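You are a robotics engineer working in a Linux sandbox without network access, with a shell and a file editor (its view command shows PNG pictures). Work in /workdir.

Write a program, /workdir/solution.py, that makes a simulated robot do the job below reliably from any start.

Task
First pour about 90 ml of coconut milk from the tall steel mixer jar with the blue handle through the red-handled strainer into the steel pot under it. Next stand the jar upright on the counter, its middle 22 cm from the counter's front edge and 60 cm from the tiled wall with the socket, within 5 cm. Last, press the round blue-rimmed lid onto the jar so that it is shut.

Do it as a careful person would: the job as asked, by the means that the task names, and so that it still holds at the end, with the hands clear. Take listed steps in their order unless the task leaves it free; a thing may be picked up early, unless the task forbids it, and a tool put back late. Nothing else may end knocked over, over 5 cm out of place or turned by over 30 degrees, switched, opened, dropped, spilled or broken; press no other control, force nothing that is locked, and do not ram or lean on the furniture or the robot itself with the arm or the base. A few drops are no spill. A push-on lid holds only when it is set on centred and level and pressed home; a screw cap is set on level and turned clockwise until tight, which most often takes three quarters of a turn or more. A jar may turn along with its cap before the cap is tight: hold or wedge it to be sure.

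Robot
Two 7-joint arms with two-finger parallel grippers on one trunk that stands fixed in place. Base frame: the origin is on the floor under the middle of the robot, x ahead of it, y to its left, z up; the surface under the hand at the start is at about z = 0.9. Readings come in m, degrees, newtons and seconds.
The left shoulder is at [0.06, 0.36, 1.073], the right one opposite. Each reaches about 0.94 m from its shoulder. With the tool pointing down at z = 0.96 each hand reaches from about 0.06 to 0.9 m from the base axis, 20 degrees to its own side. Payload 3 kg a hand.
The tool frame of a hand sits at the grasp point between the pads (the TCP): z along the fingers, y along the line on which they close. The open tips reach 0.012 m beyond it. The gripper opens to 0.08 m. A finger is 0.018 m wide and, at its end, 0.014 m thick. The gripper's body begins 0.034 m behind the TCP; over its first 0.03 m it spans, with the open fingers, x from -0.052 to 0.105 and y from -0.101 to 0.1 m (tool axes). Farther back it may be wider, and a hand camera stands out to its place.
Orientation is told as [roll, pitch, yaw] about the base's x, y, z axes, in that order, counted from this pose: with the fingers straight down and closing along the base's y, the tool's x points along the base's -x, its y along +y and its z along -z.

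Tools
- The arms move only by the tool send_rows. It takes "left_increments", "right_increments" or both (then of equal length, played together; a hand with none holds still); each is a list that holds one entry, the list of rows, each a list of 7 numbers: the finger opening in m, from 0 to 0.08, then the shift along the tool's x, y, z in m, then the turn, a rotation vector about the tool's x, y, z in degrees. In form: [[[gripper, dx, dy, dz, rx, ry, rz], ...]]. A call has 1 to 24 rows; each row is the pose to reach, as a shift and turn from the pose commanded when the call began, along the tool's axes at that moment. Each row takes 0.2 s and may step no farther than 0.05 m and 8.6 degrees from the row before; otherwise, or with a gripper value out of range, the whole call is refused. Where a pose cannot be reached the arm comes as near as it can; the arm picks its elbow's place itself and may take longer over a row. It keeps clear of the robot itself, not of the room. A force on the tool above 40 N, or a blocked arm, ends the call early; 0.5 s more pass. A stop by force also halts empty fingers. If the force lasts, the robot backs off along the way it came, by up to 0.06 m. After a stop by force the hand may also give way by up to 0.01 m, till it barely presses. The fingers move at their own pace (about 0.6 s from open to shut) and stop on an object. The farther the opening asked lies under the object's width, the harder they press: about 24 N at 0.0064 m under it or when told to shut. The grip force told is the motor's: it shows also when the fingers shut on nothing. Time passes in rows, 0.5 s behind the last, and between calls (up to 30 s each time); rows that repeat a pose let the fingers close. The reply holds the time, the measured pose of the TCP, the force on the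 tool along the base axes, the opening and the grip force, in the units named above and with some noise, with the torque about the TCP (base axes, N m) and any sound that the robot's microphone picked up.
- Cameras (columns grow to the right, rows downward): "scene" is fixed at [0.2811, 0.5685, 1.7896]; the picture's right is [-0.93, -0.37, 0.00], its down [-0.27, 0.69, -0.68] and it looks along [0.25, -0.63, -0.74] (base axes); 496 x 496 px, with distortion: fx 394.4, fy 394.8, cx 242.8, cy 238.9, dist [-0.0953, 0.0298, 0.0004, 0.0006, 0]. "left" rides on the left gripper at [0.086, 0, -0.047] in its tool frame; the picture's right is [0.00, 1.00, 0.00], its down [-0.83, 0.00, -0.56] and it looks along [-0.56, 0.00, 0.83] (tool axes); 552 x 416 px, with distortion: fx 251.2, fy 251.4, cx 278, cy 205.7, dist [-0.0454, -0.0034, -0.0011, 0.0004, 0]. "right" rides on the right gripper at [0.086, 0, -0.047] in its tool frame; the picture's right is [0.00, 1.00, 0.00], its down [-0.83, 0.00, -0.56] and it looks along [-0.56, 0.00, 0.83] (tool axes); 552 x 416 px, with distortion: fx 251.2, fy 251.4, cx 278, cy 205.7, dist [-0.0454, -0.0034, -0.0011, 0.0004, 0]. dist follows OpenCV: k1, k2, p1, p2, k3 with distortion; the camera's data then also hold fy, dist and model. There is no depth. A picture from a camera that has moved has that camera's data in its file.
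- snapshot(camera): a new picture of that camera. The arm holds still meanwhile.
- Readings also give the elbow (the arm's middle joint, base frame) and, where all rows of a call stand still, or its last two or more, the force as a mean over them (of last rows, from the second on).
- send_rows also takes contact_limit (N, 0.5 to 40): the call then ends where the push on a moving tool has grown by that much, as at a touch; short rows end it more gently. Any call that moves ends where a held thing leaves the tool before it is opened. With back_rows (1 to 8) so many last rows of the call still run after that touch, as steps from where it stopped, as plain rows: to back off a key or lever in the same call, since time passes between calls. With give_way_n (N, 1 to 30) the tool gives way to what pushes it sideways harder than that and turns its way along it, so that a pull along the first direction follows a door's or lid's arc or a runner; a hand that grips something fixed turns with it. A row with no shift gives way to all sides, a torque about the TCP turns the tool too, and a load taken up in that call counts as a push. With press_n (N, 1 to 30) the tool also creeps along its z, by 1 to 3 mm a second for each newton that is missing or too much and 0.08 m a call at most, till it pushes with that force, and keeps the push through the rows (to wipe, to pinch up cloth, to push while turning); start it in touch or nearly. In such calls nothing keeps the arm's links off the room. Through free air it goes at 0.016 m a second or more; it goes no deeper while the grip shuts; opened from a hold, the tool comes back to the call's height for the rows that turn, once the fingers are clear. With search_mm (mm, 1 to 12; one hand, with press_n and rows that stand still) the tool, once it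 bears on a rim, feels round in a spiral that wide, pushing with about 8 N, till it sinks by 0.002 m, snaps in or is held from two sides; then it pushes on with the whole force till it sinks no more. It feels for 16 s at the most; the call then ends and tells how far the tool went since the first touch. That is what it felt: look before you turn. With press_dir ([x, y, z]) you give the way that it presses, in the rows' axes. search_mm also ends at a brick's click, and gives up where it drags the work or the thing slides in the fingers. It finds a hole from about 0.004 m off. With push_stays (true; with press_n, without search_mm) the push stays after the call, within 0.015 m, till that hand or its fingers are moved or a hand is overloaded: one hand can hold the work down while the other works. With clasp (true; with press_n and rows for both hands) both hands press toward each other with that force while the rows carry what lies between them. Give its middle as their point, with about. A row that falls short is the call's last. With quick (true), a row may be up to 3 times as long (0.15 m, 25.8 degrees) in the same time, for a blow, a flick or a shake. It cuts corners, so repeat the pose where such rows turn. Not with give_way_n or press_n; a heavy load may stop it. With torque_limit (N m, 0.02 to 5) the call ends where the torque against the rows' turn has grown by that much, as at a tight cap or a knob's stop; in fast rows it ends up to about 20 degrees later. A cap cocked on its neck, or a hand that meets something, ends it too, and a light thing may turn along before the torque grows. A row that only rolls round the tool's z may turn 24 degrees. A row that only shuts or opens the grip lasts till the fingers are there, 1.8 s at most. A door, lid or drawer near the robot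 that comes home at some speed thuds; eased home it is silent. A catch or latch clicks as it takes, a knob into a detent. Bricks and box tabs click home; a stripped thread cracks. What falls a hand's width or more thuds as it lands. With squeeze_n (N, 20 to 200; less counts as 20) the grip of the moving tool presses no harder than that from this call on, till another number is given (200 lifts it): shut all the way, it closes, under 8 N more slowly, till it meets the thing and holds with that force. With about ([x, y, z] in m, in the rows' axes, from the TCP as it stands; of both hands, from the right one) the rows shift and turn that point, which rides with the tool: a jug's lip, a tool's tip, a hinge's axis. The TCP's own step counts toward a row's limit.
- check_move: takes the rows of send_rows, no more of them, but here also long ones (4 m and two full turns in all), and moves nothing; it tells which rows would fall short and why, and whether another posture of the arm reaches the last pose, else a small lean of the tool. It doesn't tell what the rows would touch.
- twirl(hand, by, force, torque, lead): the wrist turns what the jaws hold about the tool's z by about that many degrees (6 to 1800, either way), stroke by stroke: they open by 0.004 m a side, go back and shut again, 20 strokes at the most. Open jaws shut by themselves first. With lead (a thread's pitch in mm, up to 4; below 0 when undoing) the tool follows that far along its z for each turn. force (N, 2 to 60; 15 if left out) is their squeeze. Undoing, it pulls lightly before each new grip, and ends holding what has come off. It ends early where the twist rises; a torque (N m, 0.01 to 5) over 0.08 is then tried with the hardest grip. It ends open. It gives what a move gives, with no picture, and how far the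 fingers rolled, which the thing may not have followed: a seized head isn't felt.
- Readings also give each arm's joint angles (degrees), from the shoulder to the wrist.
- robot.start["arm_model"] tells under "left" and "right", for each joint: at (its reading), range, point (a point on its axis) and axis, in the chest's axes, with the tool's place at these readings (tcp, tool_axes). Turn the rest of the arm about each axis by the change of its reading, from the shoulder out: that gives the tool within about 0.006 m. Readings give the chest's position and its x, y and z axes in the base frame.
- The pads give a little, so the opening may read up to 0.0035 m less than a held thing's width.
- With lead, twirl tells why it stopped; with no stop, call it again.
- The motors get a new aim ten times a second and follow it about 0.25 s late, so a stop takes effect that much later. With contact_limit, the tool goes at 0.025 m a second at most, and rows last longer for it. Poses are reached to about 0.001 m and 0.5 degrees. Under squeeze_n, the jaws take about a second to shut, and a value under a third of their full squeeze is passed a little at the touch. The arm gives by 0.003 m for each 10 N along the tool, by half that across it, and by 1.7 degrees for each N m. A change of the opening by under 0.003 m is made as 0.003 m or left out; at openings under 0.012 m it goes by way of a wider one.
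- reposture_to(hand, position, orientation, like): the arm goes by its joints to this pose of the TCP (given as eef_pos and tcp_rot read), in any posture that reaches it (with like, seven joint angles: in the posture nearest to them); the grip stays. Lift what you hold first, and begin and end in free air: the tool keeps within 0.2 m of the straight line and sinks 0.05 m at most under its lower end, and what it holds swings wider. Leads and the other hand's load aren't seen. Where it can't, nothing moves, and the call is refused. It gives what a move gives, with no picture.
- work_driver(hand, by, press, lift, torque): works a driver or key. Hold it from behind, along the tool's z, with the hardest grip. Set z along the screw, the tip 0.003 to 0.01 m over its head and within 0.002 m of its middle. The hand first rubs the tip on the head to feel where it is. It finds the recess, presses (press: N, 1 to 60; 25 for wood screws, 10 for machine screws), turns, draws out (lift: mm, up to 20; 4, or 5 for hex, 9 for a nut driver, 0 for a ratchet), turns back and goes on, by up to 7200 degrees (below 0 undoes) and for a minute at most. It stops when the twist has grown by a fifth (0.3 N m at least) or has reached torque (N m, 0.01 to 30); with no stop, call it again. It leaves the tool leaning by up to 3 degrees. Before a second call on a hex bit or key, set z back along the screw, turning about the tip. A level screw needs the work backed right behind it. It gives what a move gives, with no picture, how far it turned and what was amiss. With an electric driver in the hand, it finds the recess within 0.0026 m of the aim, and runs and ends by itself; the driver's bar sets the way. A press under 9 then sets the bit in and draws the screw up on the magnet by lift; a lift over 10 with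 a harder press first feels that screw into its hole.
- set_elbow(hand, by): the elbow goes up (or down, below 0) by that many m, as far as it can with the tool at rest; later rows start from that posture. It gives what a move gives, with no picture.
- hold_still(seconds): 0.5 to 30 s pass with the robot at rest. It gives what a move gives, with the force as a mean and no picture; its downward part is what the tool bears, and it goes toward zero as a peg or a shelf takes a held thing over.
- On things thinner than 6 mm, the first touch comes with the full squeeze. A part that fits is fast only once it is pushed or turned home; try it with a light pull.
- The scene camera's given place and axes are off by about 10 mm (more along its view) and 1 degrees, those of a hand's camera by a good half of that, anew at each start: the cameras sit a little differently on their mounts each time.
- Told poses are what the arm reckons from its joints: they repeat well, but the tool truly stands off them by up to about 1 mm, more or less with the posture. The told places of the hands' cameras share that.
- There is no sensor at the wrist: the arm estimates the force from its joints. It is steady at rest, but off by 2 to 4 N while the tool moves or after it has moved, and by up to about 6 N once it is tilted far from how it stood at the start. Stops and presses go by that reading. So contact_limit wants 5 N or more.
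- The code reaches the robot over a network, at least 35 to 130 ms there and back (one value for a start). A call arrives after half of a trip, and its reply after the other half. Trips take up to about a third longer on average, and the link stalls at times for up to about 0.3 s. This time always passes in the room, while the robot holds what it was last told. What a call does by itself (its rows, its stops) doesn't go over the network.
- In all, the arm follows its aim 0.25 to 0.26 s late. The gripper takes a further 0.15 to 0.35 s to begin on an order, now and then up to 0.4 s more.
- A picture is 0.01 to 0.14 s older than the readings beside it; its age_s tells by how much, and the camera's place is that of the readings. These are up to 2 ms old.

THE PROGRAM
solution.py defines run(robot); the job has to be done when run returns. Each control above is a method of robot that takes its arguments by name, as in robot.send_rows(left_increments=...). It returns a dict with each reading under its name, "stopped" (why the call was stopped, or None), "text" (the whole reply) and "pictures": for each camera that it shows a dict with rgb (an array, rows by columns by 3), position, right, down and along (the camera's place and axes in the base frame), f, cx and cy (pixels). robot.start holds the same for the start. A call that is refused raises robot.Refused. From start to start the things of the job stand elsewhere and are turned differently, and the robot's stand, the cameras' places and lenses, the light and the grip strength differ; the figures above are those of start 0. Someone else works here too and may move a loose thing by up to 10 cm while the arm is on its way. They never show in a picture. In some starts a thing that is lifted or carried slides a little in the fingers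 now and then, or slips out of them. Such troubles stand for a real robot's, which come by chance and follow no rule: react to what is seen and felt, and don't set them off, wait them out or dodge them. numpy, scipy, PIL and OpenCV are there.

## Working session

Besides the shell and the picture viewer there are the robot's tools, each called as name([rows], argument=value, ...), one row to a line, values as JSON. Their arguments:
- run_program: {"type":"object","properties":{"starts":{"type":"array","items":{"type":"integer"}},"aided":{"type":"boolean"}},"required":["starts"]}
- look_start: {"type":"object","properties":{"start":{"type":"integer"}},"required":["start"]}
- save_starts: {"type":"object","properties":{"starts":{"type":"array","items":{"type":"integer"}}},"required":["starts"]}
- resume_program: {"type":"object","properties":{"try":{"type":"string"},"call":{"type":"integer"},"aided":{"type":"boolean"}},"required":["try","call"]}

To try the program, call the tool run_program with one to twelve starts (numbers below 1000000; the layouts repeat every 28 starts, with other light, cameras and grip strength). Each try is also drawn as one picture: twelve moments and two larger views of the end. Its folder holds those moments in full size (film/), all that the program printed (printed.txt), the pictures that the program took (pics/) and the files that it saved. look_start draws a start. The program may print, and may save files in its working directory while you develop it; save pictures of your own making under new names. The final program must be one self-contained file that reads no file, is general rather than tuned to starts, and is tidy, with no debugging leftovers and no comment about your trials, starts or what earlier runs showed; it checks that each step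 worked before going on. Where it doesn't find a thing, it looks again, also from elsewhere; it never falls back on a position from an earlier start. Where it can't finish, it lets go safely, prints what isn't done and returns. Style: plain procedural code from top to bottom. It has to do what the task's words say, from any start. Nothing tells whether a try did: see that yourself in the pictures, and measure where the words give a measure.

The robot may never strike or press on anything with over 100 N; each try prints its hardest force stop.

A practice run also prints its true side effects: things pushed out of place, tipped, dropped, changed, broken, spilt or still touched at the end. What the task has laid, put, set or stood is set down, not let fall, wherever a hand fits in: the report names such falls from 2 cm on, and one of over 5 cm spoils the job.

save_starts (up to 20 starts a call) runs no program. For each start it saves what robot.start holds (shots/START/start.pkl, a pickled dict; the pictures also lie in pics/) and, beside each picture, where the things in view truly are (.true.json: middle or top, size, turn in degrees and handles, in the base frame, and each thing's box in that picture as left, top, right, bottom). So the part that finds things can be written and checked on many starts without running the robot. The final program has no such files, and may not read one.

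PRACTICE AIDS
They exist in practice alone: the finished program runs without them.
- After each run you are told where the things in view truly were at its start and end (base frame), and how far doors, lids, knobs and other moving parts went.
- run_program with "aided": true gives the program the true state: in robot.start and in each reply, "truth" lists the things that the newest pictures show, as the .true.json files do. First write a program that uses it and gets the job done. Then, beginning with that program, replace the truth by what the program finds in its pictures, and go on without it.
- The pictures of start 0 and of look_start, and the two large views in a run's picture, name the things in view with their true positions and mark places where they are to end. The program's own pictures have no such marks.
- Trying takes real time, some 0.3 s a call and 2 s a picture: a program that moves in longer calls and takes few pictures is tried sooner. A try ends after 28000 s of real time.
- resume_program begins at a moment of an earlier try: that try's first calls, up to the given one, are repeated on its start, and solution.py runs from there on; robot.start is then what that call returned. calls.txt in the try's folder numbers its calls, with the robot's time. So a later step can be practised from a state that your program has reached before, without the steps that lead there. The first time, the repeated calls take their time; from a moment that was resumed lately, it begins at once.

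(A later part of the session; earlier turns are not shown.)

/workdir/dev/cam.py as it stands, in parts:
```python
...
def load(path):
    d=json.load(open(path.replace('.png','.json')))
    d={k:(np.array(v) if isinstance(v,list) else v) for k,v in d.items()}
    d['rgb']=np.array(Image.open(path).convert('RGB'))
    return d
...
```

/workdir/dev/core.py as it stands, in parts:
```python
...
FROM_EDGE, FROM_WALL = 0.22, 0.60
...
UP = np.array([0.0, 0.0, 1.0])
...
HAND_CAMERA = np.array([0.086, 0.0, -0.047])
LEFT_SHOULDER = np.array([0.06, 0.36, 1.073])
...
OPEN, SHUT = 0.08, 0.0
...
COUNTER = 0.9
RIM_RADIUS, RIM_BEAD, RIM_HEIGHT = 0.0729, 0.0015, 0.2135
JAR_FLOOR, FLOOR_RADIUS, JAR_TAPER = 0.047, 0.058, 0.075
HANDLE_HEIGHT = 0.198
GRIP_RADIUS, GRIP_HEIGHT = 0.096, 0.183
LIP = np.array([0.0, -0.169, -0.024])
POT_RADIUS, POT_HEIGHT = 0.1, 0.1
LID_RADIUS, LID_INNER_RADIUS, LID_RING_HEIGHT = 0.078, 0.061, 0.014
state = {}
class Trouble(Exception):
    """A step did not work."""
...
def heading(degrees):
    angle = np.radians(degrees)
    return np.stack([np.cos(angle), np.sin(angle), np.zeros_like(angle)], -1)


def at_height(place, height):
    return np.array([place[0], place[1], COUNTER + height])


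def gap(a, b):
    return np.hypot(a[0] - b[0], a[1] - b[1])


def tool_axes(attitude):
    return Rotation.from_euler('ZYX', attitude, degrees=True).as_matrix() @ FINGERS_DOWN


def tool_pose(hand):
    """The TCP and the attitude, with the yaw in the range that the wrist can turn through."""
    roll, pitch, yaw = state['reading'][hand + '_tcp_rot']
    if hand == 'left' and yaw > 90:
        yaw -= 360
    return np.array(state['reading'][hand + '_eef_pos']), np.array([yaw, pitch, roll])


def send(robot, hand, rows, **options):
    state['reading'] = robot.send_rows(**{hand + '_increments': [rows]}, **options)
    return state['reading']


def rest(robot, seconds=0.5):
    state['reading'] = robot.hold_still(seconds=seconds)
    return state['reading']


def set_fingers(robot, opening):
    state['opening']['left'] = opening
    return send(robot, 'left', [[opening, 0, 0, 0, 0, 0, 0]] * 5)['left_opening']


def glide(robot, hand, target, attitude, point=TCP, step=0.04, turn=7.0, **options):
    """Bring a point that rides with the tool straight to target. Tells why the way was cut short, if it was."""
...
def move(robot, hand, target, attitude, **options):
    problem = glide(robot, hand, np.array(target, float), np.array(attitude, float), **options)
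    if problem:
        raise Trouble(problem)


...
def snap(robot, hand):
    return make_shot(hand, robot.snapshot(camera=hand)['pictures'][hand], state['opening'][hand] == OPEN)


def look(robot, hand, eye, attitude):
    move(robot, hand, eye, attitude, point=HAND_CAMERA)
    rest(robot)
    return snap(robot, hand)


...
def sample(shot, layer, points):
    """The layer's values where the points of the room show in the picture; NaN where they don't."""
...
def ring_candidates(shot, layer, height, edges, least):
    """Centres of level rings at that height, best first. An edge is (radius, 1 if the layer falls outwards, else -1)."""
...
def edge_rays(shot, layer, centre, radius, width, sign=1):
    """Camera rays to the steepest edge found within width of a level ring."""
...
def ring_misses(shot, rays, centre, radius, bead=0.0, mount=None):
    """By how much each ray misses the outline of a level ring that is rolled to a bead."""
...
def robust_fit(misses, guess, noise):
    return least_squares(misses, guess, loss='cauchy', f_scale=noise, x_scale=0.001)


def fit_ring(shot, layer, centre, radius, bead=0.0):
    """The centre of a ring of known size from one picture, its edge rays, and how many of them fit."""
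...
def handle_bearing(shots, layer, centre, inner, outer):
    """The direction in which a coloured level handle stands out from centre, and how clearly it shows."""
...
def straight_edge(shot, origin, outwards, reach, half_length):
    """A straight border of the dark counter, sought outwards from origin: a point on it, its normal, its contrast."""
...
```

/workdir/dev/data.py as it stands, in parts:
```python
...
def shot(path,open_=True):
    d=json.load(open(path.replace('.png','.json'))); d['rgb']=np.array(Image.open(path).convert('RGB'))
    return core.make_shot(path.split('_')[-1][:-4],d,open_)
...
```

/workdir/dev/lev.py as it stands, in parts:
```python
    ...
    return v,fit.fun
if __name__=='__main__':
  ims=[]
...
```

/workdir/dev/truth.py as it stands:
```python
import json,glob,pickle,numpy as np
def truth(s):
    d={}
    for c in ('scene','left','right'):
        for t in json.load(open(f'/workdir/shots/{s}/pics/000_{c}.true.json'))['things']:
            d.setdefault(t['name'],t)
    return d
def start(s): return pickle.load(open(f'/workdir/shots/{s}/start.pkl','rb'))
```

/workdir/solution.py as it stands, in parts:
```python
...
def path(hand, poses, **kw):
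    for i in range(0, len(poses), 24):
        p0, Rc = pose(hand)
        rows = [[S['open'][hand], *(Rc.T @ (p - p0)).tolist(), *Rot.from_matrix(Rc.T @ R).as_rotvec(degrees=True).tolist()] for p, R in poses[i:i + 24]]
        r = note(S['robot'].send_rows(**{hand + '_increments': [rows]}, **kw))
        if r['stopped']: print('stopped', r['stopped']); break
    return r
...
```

```bash
cd /workdir/dev; python3 - <<'E'
from truth import *
for s in range(28):
    t=truth(s); P=np.array(t['steel pot']['centre'])
    print(s,[(n,np.round(np.array(t[n].get('centre',t[n].get('top')))-P,3)[:2].tolist()) for n in ('socket switch','mixer plug','black granite counter','garlic bowl') if n in t], t.get('black granite counter',{}).get('size'))
E
```

```text
0 [('black granite counter', [-0.113, -0.061]), ('garlic bowl', [-0.293, -0.591])] [1.52, 0.9]
1 [('black granite counter', [-0.113, -0.061])] [1.52, 0.9]
2 [('black granite counter', [-0.113, -0.061]), ('garlic bowl', [-0.293, -0.591])] [1.52, 0.9]
3 [('black granite counter', [-0.113, -0.061])] [1.52, 0.9]
4 [('black granite counter', [-0.113, -0.061])] [1.52, 0.9]
5 [('black granite counter', [-0.113, -0.061]), ('garlic bowl', [-0.293, -0.591])] [1.52, 0.9]
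6 [('black granite counter', [-0.113, -0.061])] [1.52, 0.9]
7 [('black granite counter', [-0.113, -0.061])] [1.52, 0.9]
8 [('black granite counter', [-0.113, -0.061]), ('garlic bowl', [-0.293, -0.591])] [1.52, 0.9]
9 [('black granite counter', [-0.113, -0.061]), ('garlic bowl', [-0.293, -0.591])] [1.52, 0.9]
10 [('black granite counter', [-0.113, -0.061])] [1.52, 0.9]
11 [('black granite counter', [-0.113, -0.061]), ('garlic bowl', [-0.293, -0.591])] [1.52, 0.9]
12 [('black granite counter', [-0.113, -0.061])] [1.52, 0.9]
13 [('black granite counter', [-0.113, -0.061])] [1.52, 0.9]
14 [('black granite counter', [-0.113, -0.061])] [1.52, 0.9]
15 [('black granite counter', [-0.113, -0.061]), ('garlic bowl', [-0.293, -0.591])] [1.52, 0.9]
16 [('black granite counter', [-0.113, -0.061])] [1.52, 0.9]
17 [('black granite counter', [-0.113, -0.061]), ('garlic bowl', [-0.293, -0.591])] [1.52, 0.9]
18 [('black granite counter', [-0.113, -0.061])] [1.52, 0.9]
19 [('black granite counter', [-0.113, -0.061])] [1.52, 0.9]
20 [('black granite counter', [-0.113, -0.061])] [1.52, 0.9]
21 [('black granite counter', [-0.113, -0.061]), ('garlic bowl', [-0.293, -0.591])] [1.52, 0.9]
22 [('black granite counter', [-0.113, -0.061])] [1.52, 0.9]
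23 [('black granite counter', [-0.113, -0.061])] [1.52, 0.9]
24 [('black granite counter', [-0.113, -0.061]), ('garlic bowl', [-0.293, -0.591])] [1.52, 0.9]
25 [('black granite counter', [-0.113, -0.061])] [1.52, 0.9]
26 [('black granite counter', [-0.113, -0.061]), ('garlic bowl', [-0.293, -0.591])] [1.52, 0.9]
27 [('black granite counter', [-0.113, -0.061]), ('garlic bowl', [-0.293, -0.591])] [1.52, 0.9]
```

look_start(start=3)

```text
t: 0.0
left_eef_pos: [0.4643, 0.2728, 1.3352]
left_tcp_rot: [0.0, 0.0, 0.0]
left_contact_force: [0.0, 0.0, 0.0]
left_wrist_torque: [0.0, 0.0, 0.0]
left_opening: 0.08
left_finger_force: 0.1
left_joint angles: [6.7, -21.6, 4.0, 102.0, 1.5, 99.6, 10.7]
left_elbow: [0.02, 0.3592, 1.3969]
right_eef_pos: [0.5538, -0.1365, 1.2658]
right_tcp_rot: [0.0, 0.0, 0.0]
right_contact_force: [0.0, 0.0, 0.0]
right_wrist_torque: [0.0, 0.0, 0.0]
right_opening: 0.08
right_finger_force: 0.1
right_joint angles: [18.8, -2.4, 5.4, 92.6, 0.2, 89.7, 24.2]
right_elbow: [0.123, -0.3302, 1.3919]
chest position: [0.0, 0.0001, 1.073]
chest axes: [[1.0, -0.0002, 0.0], [0.0002, 1.0, 0.0], [0.0, 0.0, 1.0]]
pictures: runs/016_start3/pics/000_scene.png, runs/016_start3/pics/000_right.png, runs/016_start3/pics/000_left.png
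```

View /workdir/runs/016_start3/pics/000_right.png

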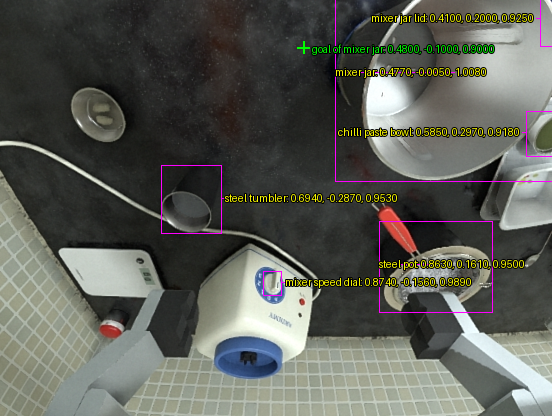

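View /workdir/runs/016_start3/pics/000_scene.png

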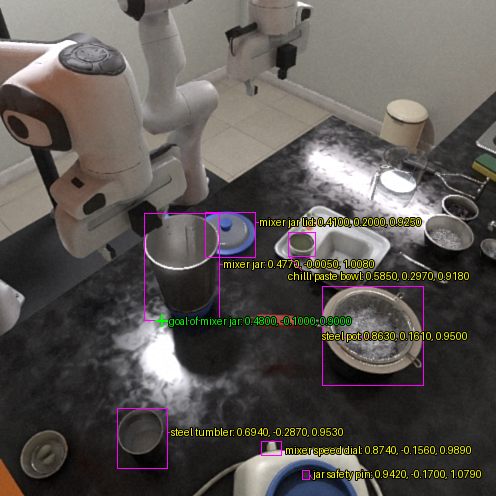

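```bash
cd /workdir/dev; cat > t8.py <<'E'
from core import *; from data import *; from plot import *
import lev
E
cat > t8.py <<'E'
from core import *; from data import *; from plot import *
np.set_printoptions(precision=2,suppress=True,linewidth=200)
CAM_R = np.array([[0, 1, 0], [-0.8256, 0, -0.5642], [-0.5642, 0, 0.8256]]).T
state['mount']['left']=np.r_[np.array([-4.91,-0.42,7.37])/1000,np.radians([-0.63,0.36,-0.95])]
ims=[]
for n in ('010','015','018','020','078','090'):
    s=shot(f'../runs/011_start6/pics/{n}_left.png',False)
    R=s['axes']@CAM_R.T; p=s['place']-R@HAND_CAMERA
    ys=np.arange(-0.03,0.06,0.00025); zs=np.arange(-0.03,0.14,0.0005)
    P=p+np.stack(np.meshgrid([0.017],ys,zs,indexing='ij'),-1)[0]@R.T
    b=np.nan_to_num(sample(s,'blue',P)).T
    k=22; st=np.minimum(np.roll(b,k,1),np.roll(b,-k,1))-b
    ims.append(np.vstack([np.dstack([(255*x/0.7).clip(0,255)]*3).astype(np.uint8)[:,30:330] for x in (b,st)]))
out(ims,cols=6)
E
python3 t8.py
```

```text
(no output)
```

View /workdir/dev/z0.png

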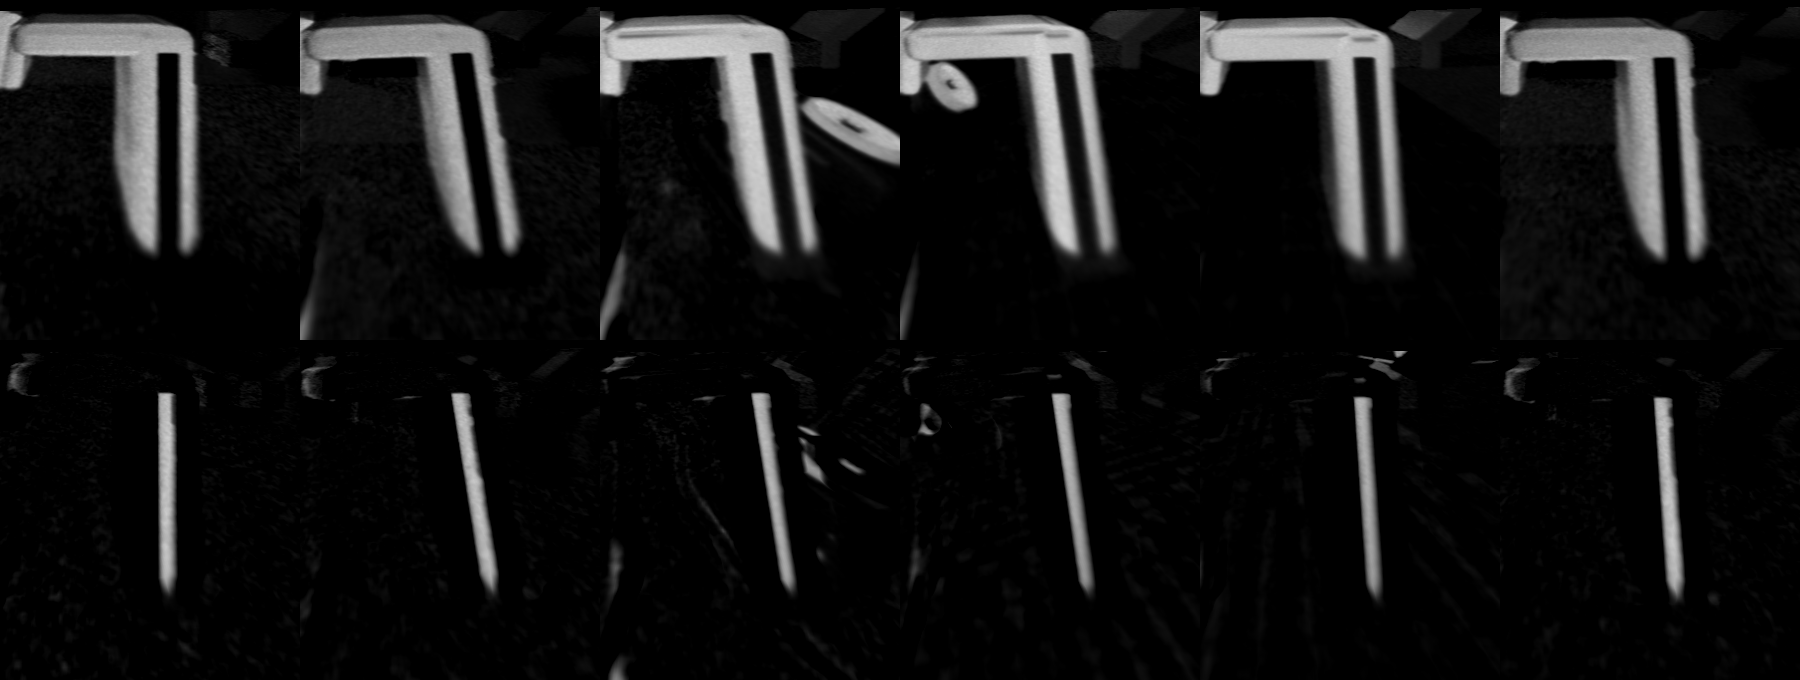

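```bash
cd /workdir/dev; python3 - <<'E'
s=open('core.py').read()
s=s.replace("LIP = np.array([0.0, -0.169, -0.024])\n","STRIPE_RADIUS, STRIPE_TOP, HANDLE_HALF_WIDTH = 0.1145, 0.186, 0.017\nLIP = (-0.073, 0.215)\n")
open('core.py','w').write(s)
E
cat > job.py <<'E'


def find(robot, spot, name, hint=None):
    """Look for a thing from one lookout after the other, and confirm it with a second look from above it."""
    lookouts = [((0.33, 0.10, 1.42), (0, 15, -5)), ((0.45, 0.20, 1.42), (-15, 0, 0)),
                ((0.35, -0.05, 1.42), (0, 20, 0)), ((0.40, 0.35, 1.42), (0, 20, 0)), ((0.45, 0.05, 1.44), (-90, 20, 0))]
    candidates = [] if hint is None else [hint]
    while candidates or lookouts:
        if not candidates:
            candidates = spot(look(robot, 'left', *lookouts.pop(0)))[:3]
            continue
        guess = candidates.pop(0)
        back = np.clip(gap(guess, LEFT_SHOULDER) - 0.5, 0.03, 0.3)
        yaw = np.clip(bearing_of(guess - LEFT_SHOULDER), -45, 30)
        eye = at_height(guess - back * heading(yaw), 0.45)
        for centre in spot(look(robot, 'left', eye, (yaw, 22 - 80 * back, 0))):
            if gap(centre, guess) < (0.12 if guess is hint else 0.025):
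                return centre
    raise Trouble('the %s is nowhere to be seen' % name)


def bearing_of(direction):
    return np.degrees(np.arctan2(direction[1], direction[0]))


def park_by_wall(robot):
    """Measure the wall with the right camera and leave that arm there, under the wall cupboard."""
    move(robot, 'right', (0.42, tool_pose('right')[0][1], 1.19), (0, 0, 0))
    for y in (-0.27, -0.36, -0.42):
        shot = look(robot, 'right', (0.33, y, 1.24), (0, 12, -22))
        foot, normal, contrast = straight_edge(shot, np.array([0.45, -0.45, COUNTER]), -90, 0.5, 0.15)
        if contrast > 0.45:
            break
    else:
        raise Trouble('the tiled wall is nowhere to be seen')
    shot = look(robot, 'right', (0.30, foot[1] + 0.22, 1.22), (0, 12, -8))
    closer = straight_edge(shot, foot - 0.06 * normal - (0.07, 0, 0), -90, 0.12, 0.1)
    move(robot, 'right', (0.32, foot[1] + 0.2, 1.13), (0, 0, 0))
    return closer[:2] if closer[2] > 0.45 else (foot, normal)


def find_goal(robot, wall):
    """The place on the counter at the asked distances from the front edge and the wall."""
    for y in (0.45, 0.55, 0.3):
        shot = look(robot, 'left', (0.36, y, 1.38), (0, 18, 5))
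        edge, normal, contrast = straight_edge(shot, np.array([0.45, y + 0.13, COUNTER]), 180, 0.4, 0.14)
        if contrast > 0.45:
            normals = np.array([normal[:2], wall[1][:2]])
            return at_height(np.linalg.solve(normals, [normal @ edge - FROM_EDGE, wall[1] @ wall[0] - FROM_WALL]), 0)
    raise Trouble("the counter's front edge is nowhere to be seen")


# ---------------------------------------------------------------- the jar

def inner_radius(height):
    return FLOOR_RADIUS + JAR_TAPER * (height - JAR_FLOOR)


def milk_level(shots, rims):
    """The height of the milk, from how its outline shifts against the rim between the pictures."""
    heights = np.arange(JAR_FLOOR - 0.002, 0.14, 0.001)
    outwards = heading(np.arange(0.0, 360.0, 4.0))
    contrast = 0
    for shot, rim in zip(shots, rims):
        centres = rim + (heights - RIM_HEIGHT)[:, None, None] * UP
        inside, outside = (sample(shot, 'light', centres + (inner_radius(heights)[:, None, None] + by) * outwards)
                           for by in (-0.0012, 0.0012))
        contrast = contrast + np.clip(np.nan_to_num(outside - inside), -0.1, 0.1).mean(1)
    height = heights[contrast.argmax()]
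    guess = np.array([height, inner_radius(height), 0.0, 0.0])

    def centre(shot, rim, values):
        return rim + (values[0] - RIM_HEIGHT) * UP + shot['axes'][:, :2] @ values[2:]

    for width in (0.004, 0.0025, 0.002):
        edges = [edge_rays(shot, 'light', centre(shot, rim, guess), guess[1], width, -1) for shot, rim in zip(shots, rims)]
        guess = robust_fit(lambda values: np.concatenate(
            [ring_misses(shot, rays, centre(shot, rim, values), values[1]) for shot, rim, rays in zip(shots, rims, edges)]),
            guess, 0.0003).x
    state['level fit'] = guess
    return guess[0]


def survey_jar(robot, rim):
    """Look into the jar from four sides. This also shows how the left camera sits on its mount.

    Returns None if the jar isn't there or has been moved meanwhile."""
    shots, edges = [], []
    for yaw, side in ((-150, 1), (-150, -1), (-235, -1), (-235, 1)):
        eye = at_height(rim, 0.335) + 0.055 * side * heading(yaw + 90) - 0.01 * heading(yaw)
        shots.append(look(robot, 'left', eye, (yaw, 24, 0)))
        seen = [centre for centre in ring_candidates(shots[-1], 'light', RIM_HEIGHT, [(RIM_RADIUS + RIM_BEAD, 1)], 0.25)
                if gap(centre, rim) < 0.03]
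        _, rays, fitting = fit_ring(shots[-1], 'light', seen[0] if seen else rim, RIM_RADIUS, RIM_BEAD)
        if fitting < 60:
            return None
        edges.append(rays)
    return measure_jar(shots, edges, rim)


def measure_jar(shots, edges, rim):
    fit = robust_fit(lambda values: np.concatenate(
        [ring_misses(shot, rays, at_height(values, RIM_HEIGHT), RIM_RADIUS, RIM_BEAD, values[2:])
         for shot, rays in zip(shots, edges)] + [0.05 * values[2:5], 0.05 * values[5:]]),
        np.r_[rim[:2], state['mount']['left']], 0.0005)
    if np.median(np.abs(fit.fun)) > 0.0005 or np.abs(fit.x[2:5]).max() > 0.02:
        return None
    rim, state['mount']['left'] = at_height(fit.x, RIM_HEIGHT), fit.x[2:]
    bearing, clearness = handle_bearing(shots, 'blue', at_height(rim, HANDLE_HEIGHT), 0.09, 0.115)
    if clearness < 0.25:
        return None
    level = milk_level(shots, [fit_ring(shot, 'light', rim, RIM_RADIUS, RIM_BEAD)[0] for shot in shots])
    return {'rim': rim, 'bearing': bearing, 'level': level}


def locate_jar(robot, hint=None):
    for _ in range(4):
        hint = find(robot, spot_jar, 'jar', hint)
        jar = survey_jar(robot, hint)
        if jar:
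            return jar
    raise Trouble('the jar could not be measured')


def read_stripe(robot, side):
    """The lean of the grey stripe on the held handle, and the place of its upper end, in the tool's y-z plane."""
    shot = snap(robot, 'left')
    position, attitude = tool_pose('left')
    across, down = np.arange(-0.02, 0.06, 0.00025), np.arange(-0.025, 0.14, 0.0005)
    grid = np.stack(np.meshgrid([HANDLE_HALF_WIDTH], side * across, down, indexing='ij'), -1)[0]
    blue = np.nan_to_num(sample(shot, 'blue', position + grid @ tool_axes(attitude).T))
    stripe = np.minimum(np.roll(blue, 22, 0), np.roll(blue, -22, 0)) - blue
    labels, count = ndimage.label(stripe > 0.2)
    if count == 0:
        return None
    weight = stripe * (labels == np.bincount(labels[labels > 0]).argmax())
    rows = np.flatnonzero(weight.any(0))
    if len(rows) < 100:
        return None
    middle = rows[6:-30]
    line = np.polyfit(down[middle], across @ weight[:, middle] / weight[:, middle].sum(0), 1)
    state['stripe length'] = len(rows) * 0.5
    return np.degrees(np.arctan(line[0])), np.array([np.polyval(line, down[rows[0]]), down[rows[0]]])


def jar_point(hold, radial, height):
    """A point of the held jar in the tool's frame; radial counts towards the handle."""
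    cos, sin = np.cos(np.radians(hold['lean'])), np.sin(np.radians(hold['lean']))
    y, z = hold['stripe'] + np.array([[cos, sin], [-sin, cos]]) @ (radial - STRIPE_RADIUS, STRIPE_TOP - height)
    return np.array([0.0, hold['side'] * y, z])


def check_hold(robot, hold):
    """Bring hold up to date with how the jar sits in the fingers now."""
    seen = read_stripe(robot, hold['side'])
    if seen is None or state['reading']['left_opening'] < 0.045:
        raise Trouble('the jar has left the fingers')
    hold['lean'], hold['stripe'] = seen[0] - hold['upright'], seen[1]


def carry(robot, hold, point, target, bearing, tilt, **options):
    """Bring a point of the held jar to target, the handle's side towards bearing and the jar tilted away from it."""
    attitude = (bearing - 90 * hold['side'], 0, hold['side'] * (tilt - hold['lean']))
    return glide(robot, 'left', target, np.array(attitude), jar_point(hold, *point), **options)


def take_jar(robot, jar):
    """Grip the jar from above, one finger inside the rim and one behind the handle, and lift it."""
    bearing = (jar['bearing'] + 155) % 360 - 155
    side = 1 if bearing < 150 else -1
    bearing -= 360 * (side < 0)
    attitude = np.array([bearing - 90 * side, 0, 0])
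    grip = at_height(jar['rim'], GRIP_HEIGHT) + GRIP_RADIUS * heading(bearing)
    position, now = tool_pose('left')
    move(robot, 'left', at_height(position, GRIP_HEIGHT + 0.11), now)
    move(robot, 'left', grip + 0.1 * UP, attitude)
    rest(robot)
    rim, _, fitting = fit_ring(snap(robot, 'left'), 'light', jar['rim'], RIM_RADIUS, RIM_BEAD)
    print('hover', np.round(1000 * (rim - jar['rim']), 1), fitting)
    if fitting < 45 or gap(rim, jar['rim']) > 0.005:
        return None
    move(robot, 'left', grip + 0.05 * UP, attitude, step=0.02)
    if not glide(robot, 'left', grip, attitude, step=0.01, contact_limit=10):
        rest(robot)
        seen = read_stripe(robot, side)
        lean = side * tool_pose('left')[1][2]
        print('stripe', seen, lean, state['stripe length'])
        if seen and 0.052 < set_fingers(robot, SHUT) < 0.063:
            hold = {'side': side, 'bearing': bearing, 'upright': seen[0] + lean}
            move(robot, 'left', grip + 0.03 * UP, attitude, step=0.005)
            check_hold(robot, hold)
            return hold
    set_fingers(robot, OPEN)
    move(robot, 'left', at_height(tool_pose('left')[0], GRIP_HEIGHT + 0.11), attitude, step=0.02)
    return None


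def put_jar(robot, hold, place, bearing):
    """Set the jar down upright, let go and lift the hand out of it."""
    check_hold(robot, hold)
    carry(robot, hold, (0, 0), at_height(place, 0.02), bearing, 0, step=0.015, turn=4)
    check_hold(robot, hold)
    carry(robot, hold, (0, 0), at_height(place, -0.008), bearing, 0, step=0.003, contact_limit=9)
    set_fingers(robot, OPEN)
    position, attitude = tool_pose('left')
    move(robot, 'left', at_height(position, GRIP_HEIGHT + 0.11), attitude, step=0.02)
E
cat > e12.py <<'E'

import pickle
LOG = []
def lifted(robot, jar):
    for _ in range(4):
        hold = take_jar(robot, jar)
        if hold and hold['side'] > 0: return hold
        if hold:
            print(carry(robot, hold, (0, 0), at_height(jar['rim'], 0.03), -110, 0, step=0.01, turn=4))
            put_jar(robot, hold, jar['rim'], -110)
        jar.update(locate_jar(robot, jar['rim'])); report('again', jar)
def report(tag, jar):
    print(tag, np.round(jar['rim'][:2], 4), round(jar['bearing'], 1), 'level', np.round(1000 * state['level fit'], 2), 'mount', np.round(1000 * state['mount']['left'], 1))
def weigh(robot, hold, place, bearing):
    check_hold(robot, hold)
    carry(robot, hold, (0, 0), at_height(place, 0.02), bearing, 0, step=0.015, turn=4); check_hold(robot, hold)
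    carry(robot, hold, (0, 0), at_height(place, 0.003), bearing, 0, step=0.003)
    rest(robot, 1); a = [rest(robot, 1)['left_mean force'] for _ in range(2)]
    set_fingers(robot, OPEN); b = [rest(robot, 1)['left_mean force'] for _ in range(2)]
    print('WEIGH', np.round(np.mean(b, 0) - np.mean(a, 0), 2), a[1][2], b[0][2])
    position, attitude = tool_pose('left')
    move(robot, 'left', at_height(position, GRIP_HEIGHT + 0.11), attitude, step=0.02)
def tilt_now(hold):
    return np.degrees(np.arccos(-tool_axes(tool_pose('left')[1] + (0, 0, hold['lean']))[2, 2]))
def pour(robot, hold, jar, pot, tilts):
    phi = bearing_of(pot - LEFT_SHOULDER); e = heading(phi)
    print(carry(robot, hold, (0, 0), at_height(jar['rim'], 0.12), hold['bearing'], 0, step=0.02), end=' ')
    way = [(at_height(pot - 0.36 * e, 0.31), 30), (at_height(pot - 0.2 * e, 0.225), 66), (at_height(pot - 0.015 * e, 0.205), 68), (at_height(pot - 0.015 * e, 0.16), 72)]
    for p, t in way:
        print(carry(robot, hold, LIP, p, phi, t, step=0.025, turn=4), end=' '); check_hold(robot, hold)
        print(round(hold['lean'], 2), np.round(1000 * hold['stripe'], 1), state['stripe length'], end='; ')
    print(state['reading']['left_joint angles'])
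    lip = jar_point(hold, *LIP)
    for t in tilts:
        by = t - tilt_now(hold)
        r = send(robot, 'left', [[SHUT, 0, 0, 0, -by, 0, 0]], about=lip.tolist())
        F = [(r['t'], r['left_contact_force'][2])]
        for s in [0.5] * 4 + [1, 1, 2, 2]:
            r = rest(robot, s); F.append((r['t'], r['left_mean force'][2]))
        check_hold(robot, hold); F = np.array(F)
        print('  tilt %.2f lean %.2f' % (tilt_now(hold), hold['lean']), np.round(100 * (F[2:, 1] - F[1, 1])).astype(int).tolist())
        LOG.append((tilt_now(hold), hold['lean'], F))
    for p, t in way[::-1]:
        problem = carry(robot, hold, LIP, p, phi, t, step=0.025, turn=4)
        if problem: print(problem)
    check_hold(robot, hold)
def run(robot):
    state.update(reading=robot.start, opening={'left': OPEN, 'right': OPEN}, mount={'left': np.zeros(6), 'right': np.zeros(6)})
    wall = park_by_wall(robot)
    jar = locate_jar(robot); report('jar', jar)
    goal = find_goal(robot, wall); pot = find(robot, spot_pot, 'pot'); print('goal', goal, 'pot', pot, 'goal error', np.round(goal - pot + (0.383, 0.261, 0), 3)[:2])
    hold = lifted(robot, jar); weigh(robot, hold, jar['rim'], hold['bearing'])
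    for tilts in ([74, 76, 78, 80, 82], [76, 79, 82, 84, 86, 88, 90]):
        jar = locate_jar(robot, jar['rim']); report('jar', jar)
        hold = lifted(robot, jar)
        pour(robot, hold, jar, pot, tilts)
        print(carry(robot, hold, (0, 0), at_height(goal, 0.12), -30, 0, step=0.025, turn=4))
        weigh(robot, hold, goal, -30); jar['rim'] = at_height(goal, RIM_HEIGHT)
    jar = locate_jar(robot, jar['rim']); report('jar', jar)
    pickle.dump(LOG, open('flow.pkl', 'wb'))
E
cat core.py job.py e12.py > ../solution.py; python3 -c "
import sys; sys.path.insert(0,'..'); import solution"
```

```text
(no output)
```

run_program(starts=[14], aided=true)

```text
start 14: the program ran to its end; ended at 427 s after 297 calls; force stops 0; side effects: none; picture: runs/017_start14/film.png
truly, at the start (base frame, m): mixer jar middle [0.391, -0.028, 1.008], turned -73.0 degrees; steel pot middle [0.813, 0.161, 0.95], turned -90.0 degrees; black granite counter top [0.7, 0.1, 0.9], turned -90.0 degrees; chilli paste bowl middle [0.535, 0.297, 0.918], turned -90.0 degrees; mixer jar lid middle [0.36, 0.2, 0.925], turned -90.0 degrees; steel tumbler middle [0.644, -0.287, 0.953], turned -90.0 degrees; square bowl middle [0.641, 0.317, 0.932], turned -79.0 degrees; square plate middle [0.596, 0.356, 0.908], turned -85.0 degrees; mixer speed dial middle [0.824, -0.156, 0.989], turned to -0.0 degrees (shut 0.0, open 105.0); mixer coupler middle [0.928, -0.202, 1.084], turned to -0.0 degrees (shut 0.0, open 360.0); strainer middle [0.747, 0.106, 0.976], turned -139.0 degrees
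truly, at the end (base frame, m): mixer jar middle [0.442, -0.123, 1.008], turned -30.0 degrees; steel pot middle [0.813, 0.161, 0.95], turned -90.0 degrees; black granite counter top [0.7, 0.1, 0.9], turned -90.0 degrees; mixer plug middle [0.56, -0.673, 1.11], turned 180.0 degrees; peeled garlic clove middle [0.51, -0.428, 0.908]; garlic bowl middle [0.52, -0.43, 0.912], turned -90.0 degrees; peeled garlic clove middle [0.53, -0.431, 0.908]; top right counter unit drawer middle [0.453, -0.445, 0.779], slid to 0.0 (shut 0.0, open 0.475); mixer jar lid middle [0.36, 0.2, 0.925], turned -90.0 degrees; steel tumbler middle [0.644, -0.287, 0.953], turned -90.0 degrees
truly, parts that move: mixer speed dial turns from 0 (shut) to 105 (open) degrees: -0 at the start, -0 to -0 on the way, -0 at the end; mixer coupler turns from 0 (shut) to 360 (open) degrees: -0 at the start, -0 to -0 on the way, -0 at the end; socket switch turns from -8 (shut) to 8 (open) degrees: 8 at the start, 8 to 8 on the way, 8 at the end; mixer reset button slides from 0 (shut) to 3 (open) mm: -0 at the start, -0 to -0 on the way, -0 at the end; top right counter unit drawer slides from 0 (shut) to 475 (open) mm: 0 at the start, 0 to 0 on the way, 0 at the end
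jar [ 0.3842 -0.0034] 287.7 level [58.17 58.78 -0.14 -0.29] mount [ 3.2 -3.9 -1.4 -6.5 -2.8 -1.8]
goal [ 0.4120296 -0.106      0.9      ] pot [0.812 0.162 1.   ] goal error [-0.017 -0.007]
hover [-2.1  0.5 -3.3] 84
stripe (np.float64(0.018233238527595952), array([ 0.01567292, -0.0035    ])) 0.0 99.5
WEIGH [0.26 0.34 6.14] -8.03 -1.89
jar [ 0.3861 -0.0068] 287.8 level [ 5.785e+01  5.887e+01 -1.500e-01 -4.000e-02] mount [ 3.  -4.6 -1.2 -9.9 -1.8 -1.3]
hover [-1.8  0.4 -3.4] 86
stripe (np.float64(-0.08033987270398707), array([ 0.01494949, -0.003     ])) 0.0 99.0
None None 4.36 [17.3 -1. ] 100.0; None 4.42 [17.7 -1.5] 101.5; None 4.07 [16.7 -1.5] 100.5; None 4.11 [17.3 -1.5] 101.0; [16.0, 31.6, -0.8, 83.6, 5.2, -3.0, -94.6]
  tilt 73.95 lean 4.25 [-1, -3, -4, -1, -1, 2, -1]
  tilt 76.12 lean 4.22 [-12, -14, -13, -12, -10, -8, -13]
  tilt 78.23 lean 4.13 [4, 7, 11, 11, 14, 15, 15]
  tilt 79.80 lean 4.20 [-16, -11, -10, -7, -5, -7, -5]
  tilt 82.03 lean 4.13 [23, 25, 32, 33, 33, 36, 37]
None
WEIGH [ 0.57 -0.52  6.66] -7.19 -0.54
jar [ 0.417  -0.1068] 329.5 level [ 4.739e+01  5.780e+01 -2.600e-01  2.000e-02] mount [ 3.  -4.5 -1.2 -9.3 -1.7 -2.3]
hover [-0.7  0.2  1.2] 82
stripe (np.float64(0.1882058720046063), array([ 0.01493437, -0.002     ])) 0.0 101.5
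None None 3.36 [17.8  2. ] 101.0; None 0.93 [17.2  4.5] 99.5; None 1.1 [17.8  4.5] 101.0; None 1.06 [17.5  4.5] 100.0; [19.2, 31.7, -0.6, 83.6, 31.2, -7.1, -119.5]
  tilt 76.00 lean 1.20 [-8, -6, -1, -2, -3, -4, -6]
  tilt 79.12 lean 1.22 [2, 1, 1, 4, 6, 5, 6]
  tilt 81.65 lean 1.15 [2, 3, 5, 3, 1, 0, 3]
  tilt 84.30 lean 1.20 [5, 10, 13, 18, 19, 20, 21]
  tilt 85.76 lean 1.16 [4, 6, 2, 1, 4, 6, 7]
  tilt 87.78 lean 1.08 [1, -1, -2, -2, -1, -1, -3]
  tilt 87.79 lean 1.09 [-1, -2, -3, -2, 0, -1, 3]
None
WEIGH [ 0.87  1.38 -5.35] 3.13 -2.2
jar [ 0.4203 -0.1096] 329.7 level [53.26 58.16 -0.19 -0.45] mount [ 3.  -4.2 -1.1 -8.2 -1.4 -3.1]
```

```bash
cd /workdir/dev; cat > surv.py <<'E'
from core import *; from data import *; from plot import *
import core, glob
exec(open('job.py').read())
CAM_R = np.array([[0, 1, 0], [-0.8256, 0, -0.5642], [-0.5642, 0, 0.8256]]).T
def surveys(run):
    """groups of four survey pictures of a run"""
    g=[]; 
    for f in sorted(glob.glob(f'/workdir/runs/{run}/pics/*_left.json')):
        d=json.load(open(f))
        if abs(d['position'][2]-1.235)<0.004 and d['along'][2]<-0.975: g.append(f.replace('.json','.png'))
    return [g[i:i+4] for i in range(0,len(g)-3,4)]
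def analyse(files):
    shots=[shot(f) for f in files]
    rim=at_height(np.mean([s['place'] for s in shots],0),RIM_HEIGHT); edges=[]
    for s in shots:
        seen=[c for c in ring_candidates(s,'light',RIM_HEIGHT,[(RIM_RADIUS+RIM_BEAD,1)],0.25) if gap(c,rim)<0.04]
        edges.append(fit_ring(s,'light',seen[0] if seen else rim,RIM_RADIUS,RIM_BEAD)[1])
    return shots,measure_jar(shots,edges,rim)
def disc(s,rim,h,res=0.0004,half=0.075):
    c=fit_ring(s,'light',rim,RIM_RADIUS,RIM_BEAD)[0]+(h-RIM_HEIGHT)*UP
    g=np.arange(-half,half,res); P=c+np.stack(np.meshgrid(g,g,[0],indexing='ij'),-1)[:,:,0]
    o=np.exp(sample(s,'light',P)); o=np.nan_to_num((o-np.nanmin(o))/(np.nanmax(o)-np.nanmin(o)))*255
    return np.dstack([o]*3).astype(np.uint8)
if __name__=='__main__':
    import sys
    rows=[]
    for files in surveys(sys.argv[1]):
        shots,jar=analyse(files); print(np.round(1000*state['level fit'],2))
        rows.append(np.hstack([disc(s,jar['rim'],jar['level']) for s in shots]))
    out(rows)
E
python3 surv.py 017_start14
```

```text
[58.17 58.78 -0.14 -0.29]
[ 5.785e+01  5.887e+01 -1.500e-01 -4.000e-02]
[ 4.739e+01  5.780e+01 -2.600e-01  2.000e-02]
[53.25 58.16 -0.19 -0.45]
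```

View /workdir/dev/z0.png

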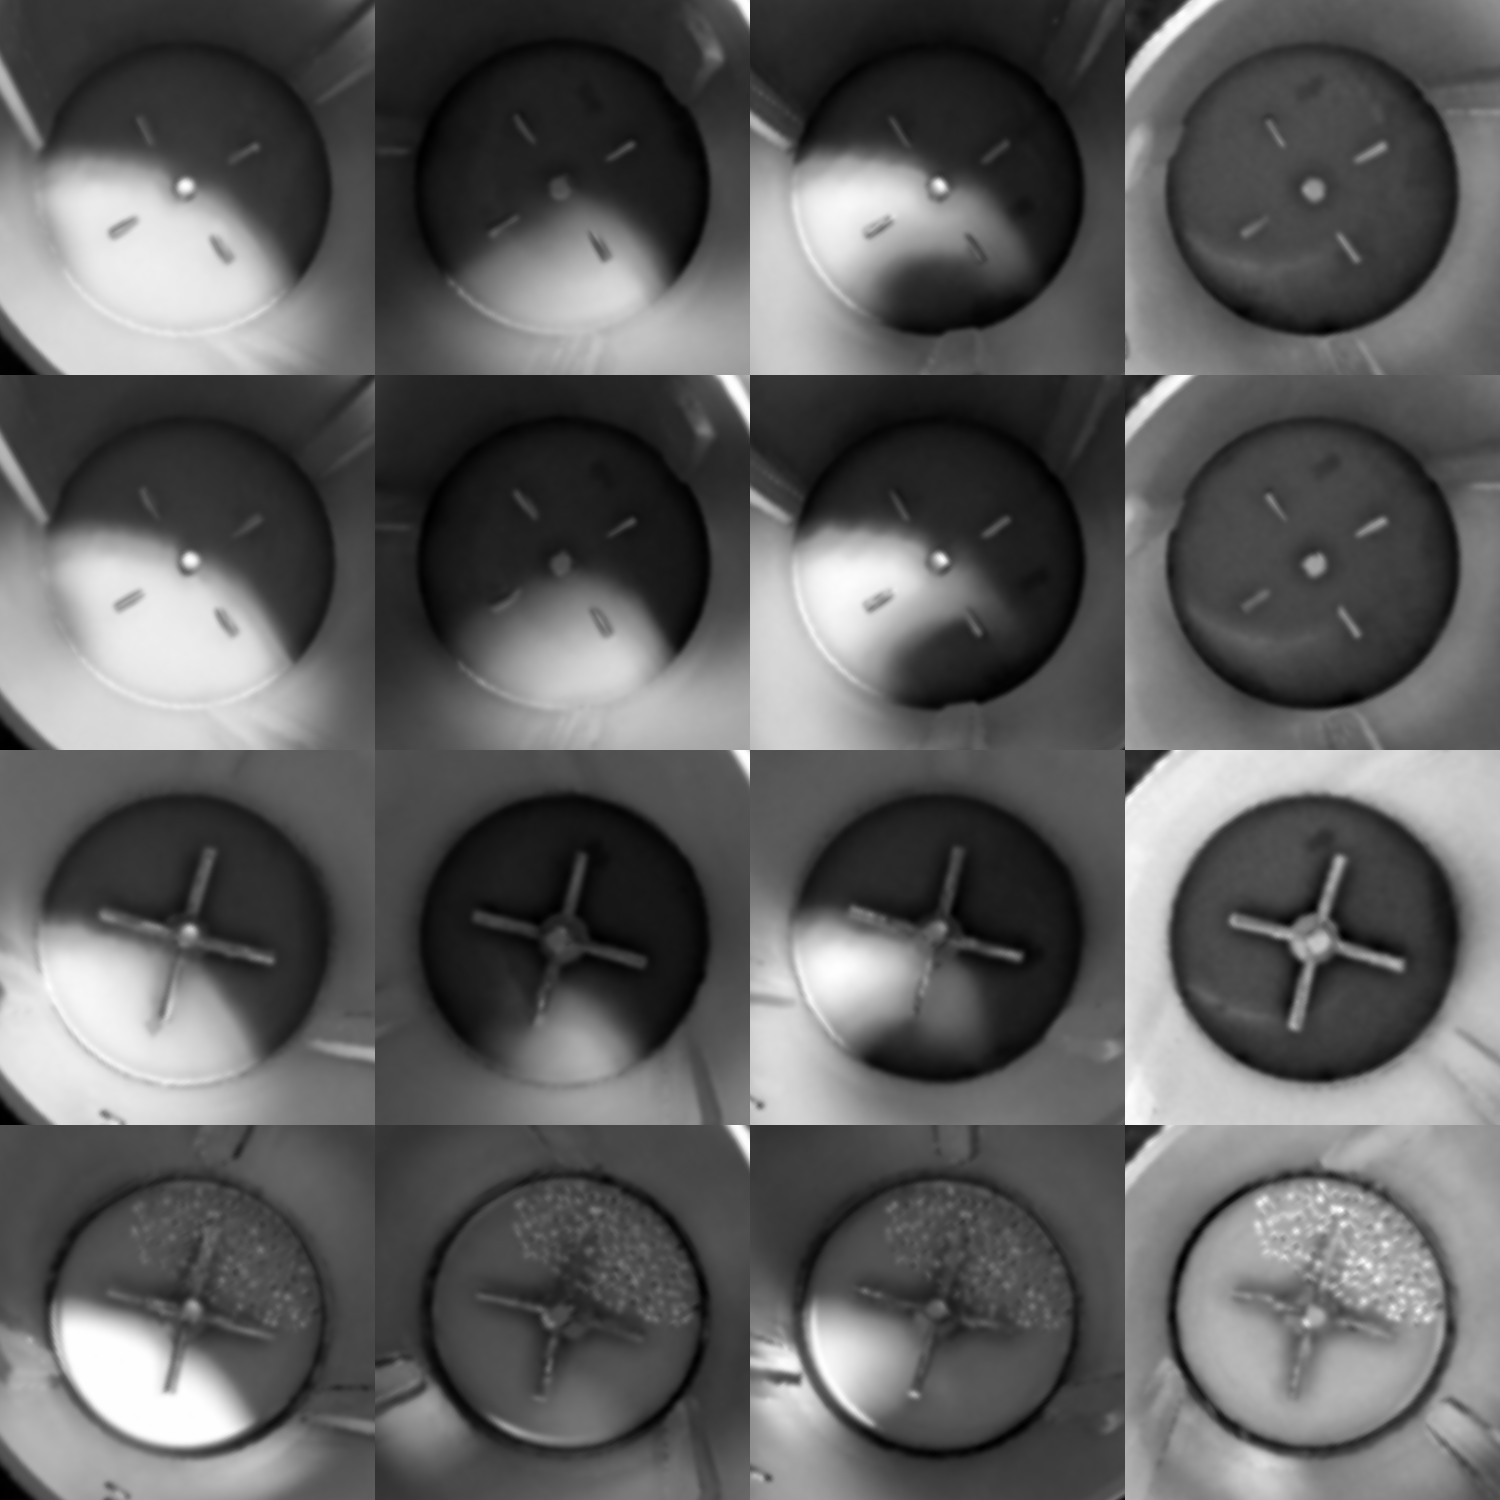

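```bash
cd /workdir/dev; cat > t9.py <<'E'
from surv import *
shots,jar=analyse(surveys('017_start14')[3])
for a,b in ((0,1),(2,3),(1,3)):
    o=[]
    for h in np.arange(0.038,0.052,0.001):
        A,B=[disc(shots[i],jar['rim'],h)[...,0].astype(float) for i in (a,b)]
        A,B=[x-ndimage.gaussian_filter(x,4) for x in (A,B)]
        m=np.zeros(A.shape,bool); m[70:130,150:280]=1; m[110:190,250:305]=1
        o.append(np.corrcoef(A[m],B[m])[0,1])
    print(np.round(o,2))
def held(tilt,head,floor=0.043):
    h=np.linspace(floor,0.215,400); r=0.0578+0.082*(h-0.0474); t=np.radians(tilt)
    depth=np.clip(r-r[-1]+((0.215-h)*np.cos(t)+head)/np.sin(t),0,2*r)
    a=np.arccos(1-depth/r); return 1e6*np.trapezoid(r*r*(a-np.sin(a)*np.cos(a)),h)
for head in (0,0.001,0.002): print(head,[(t,round(held(t,head))) for t in (66,68,70,72,74,76,78,79,80,81,82,84)])
E
python3 t9.py
```

```text
[-0.06 -0.    0.08  0.18  0.29  0.4   0.48  0.52  0.51  0.45  0.36  0.24
  0.13  0.04]
[-0.06 -0.03  0.03  0.12  0.23  0.35  0.46  0.55  0.59  0.57  0.49  0.37
  0.23  0.09]
[0.22 0.31 0.41 0.51 0.59 0.64 0.66 0.63 0.56 0.45 0.33 0.22 0.12 0.04]
0 [(66, 442), (68, 375), (70, 312), (72, 253), (74, 199), (76, 149), (78, 104), (79, 83), (80, 65), (81, 47), (82, 32), (84, 8)]
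0.001 [(66, 461), (68, 393), (70, 329), (72, 269), (74, 213), (76, 162), (78, 116), (79, 95), (80, 75), (81, 57), (82, 40), (84, 14)]
0.002 [(66, 480), (68, 411), (70, 346), (72, 286), (74, 229), (76, 176), (78, 129), (79, 107), (80, 86), (81, 67), (82, 50), (84, 21)]
```

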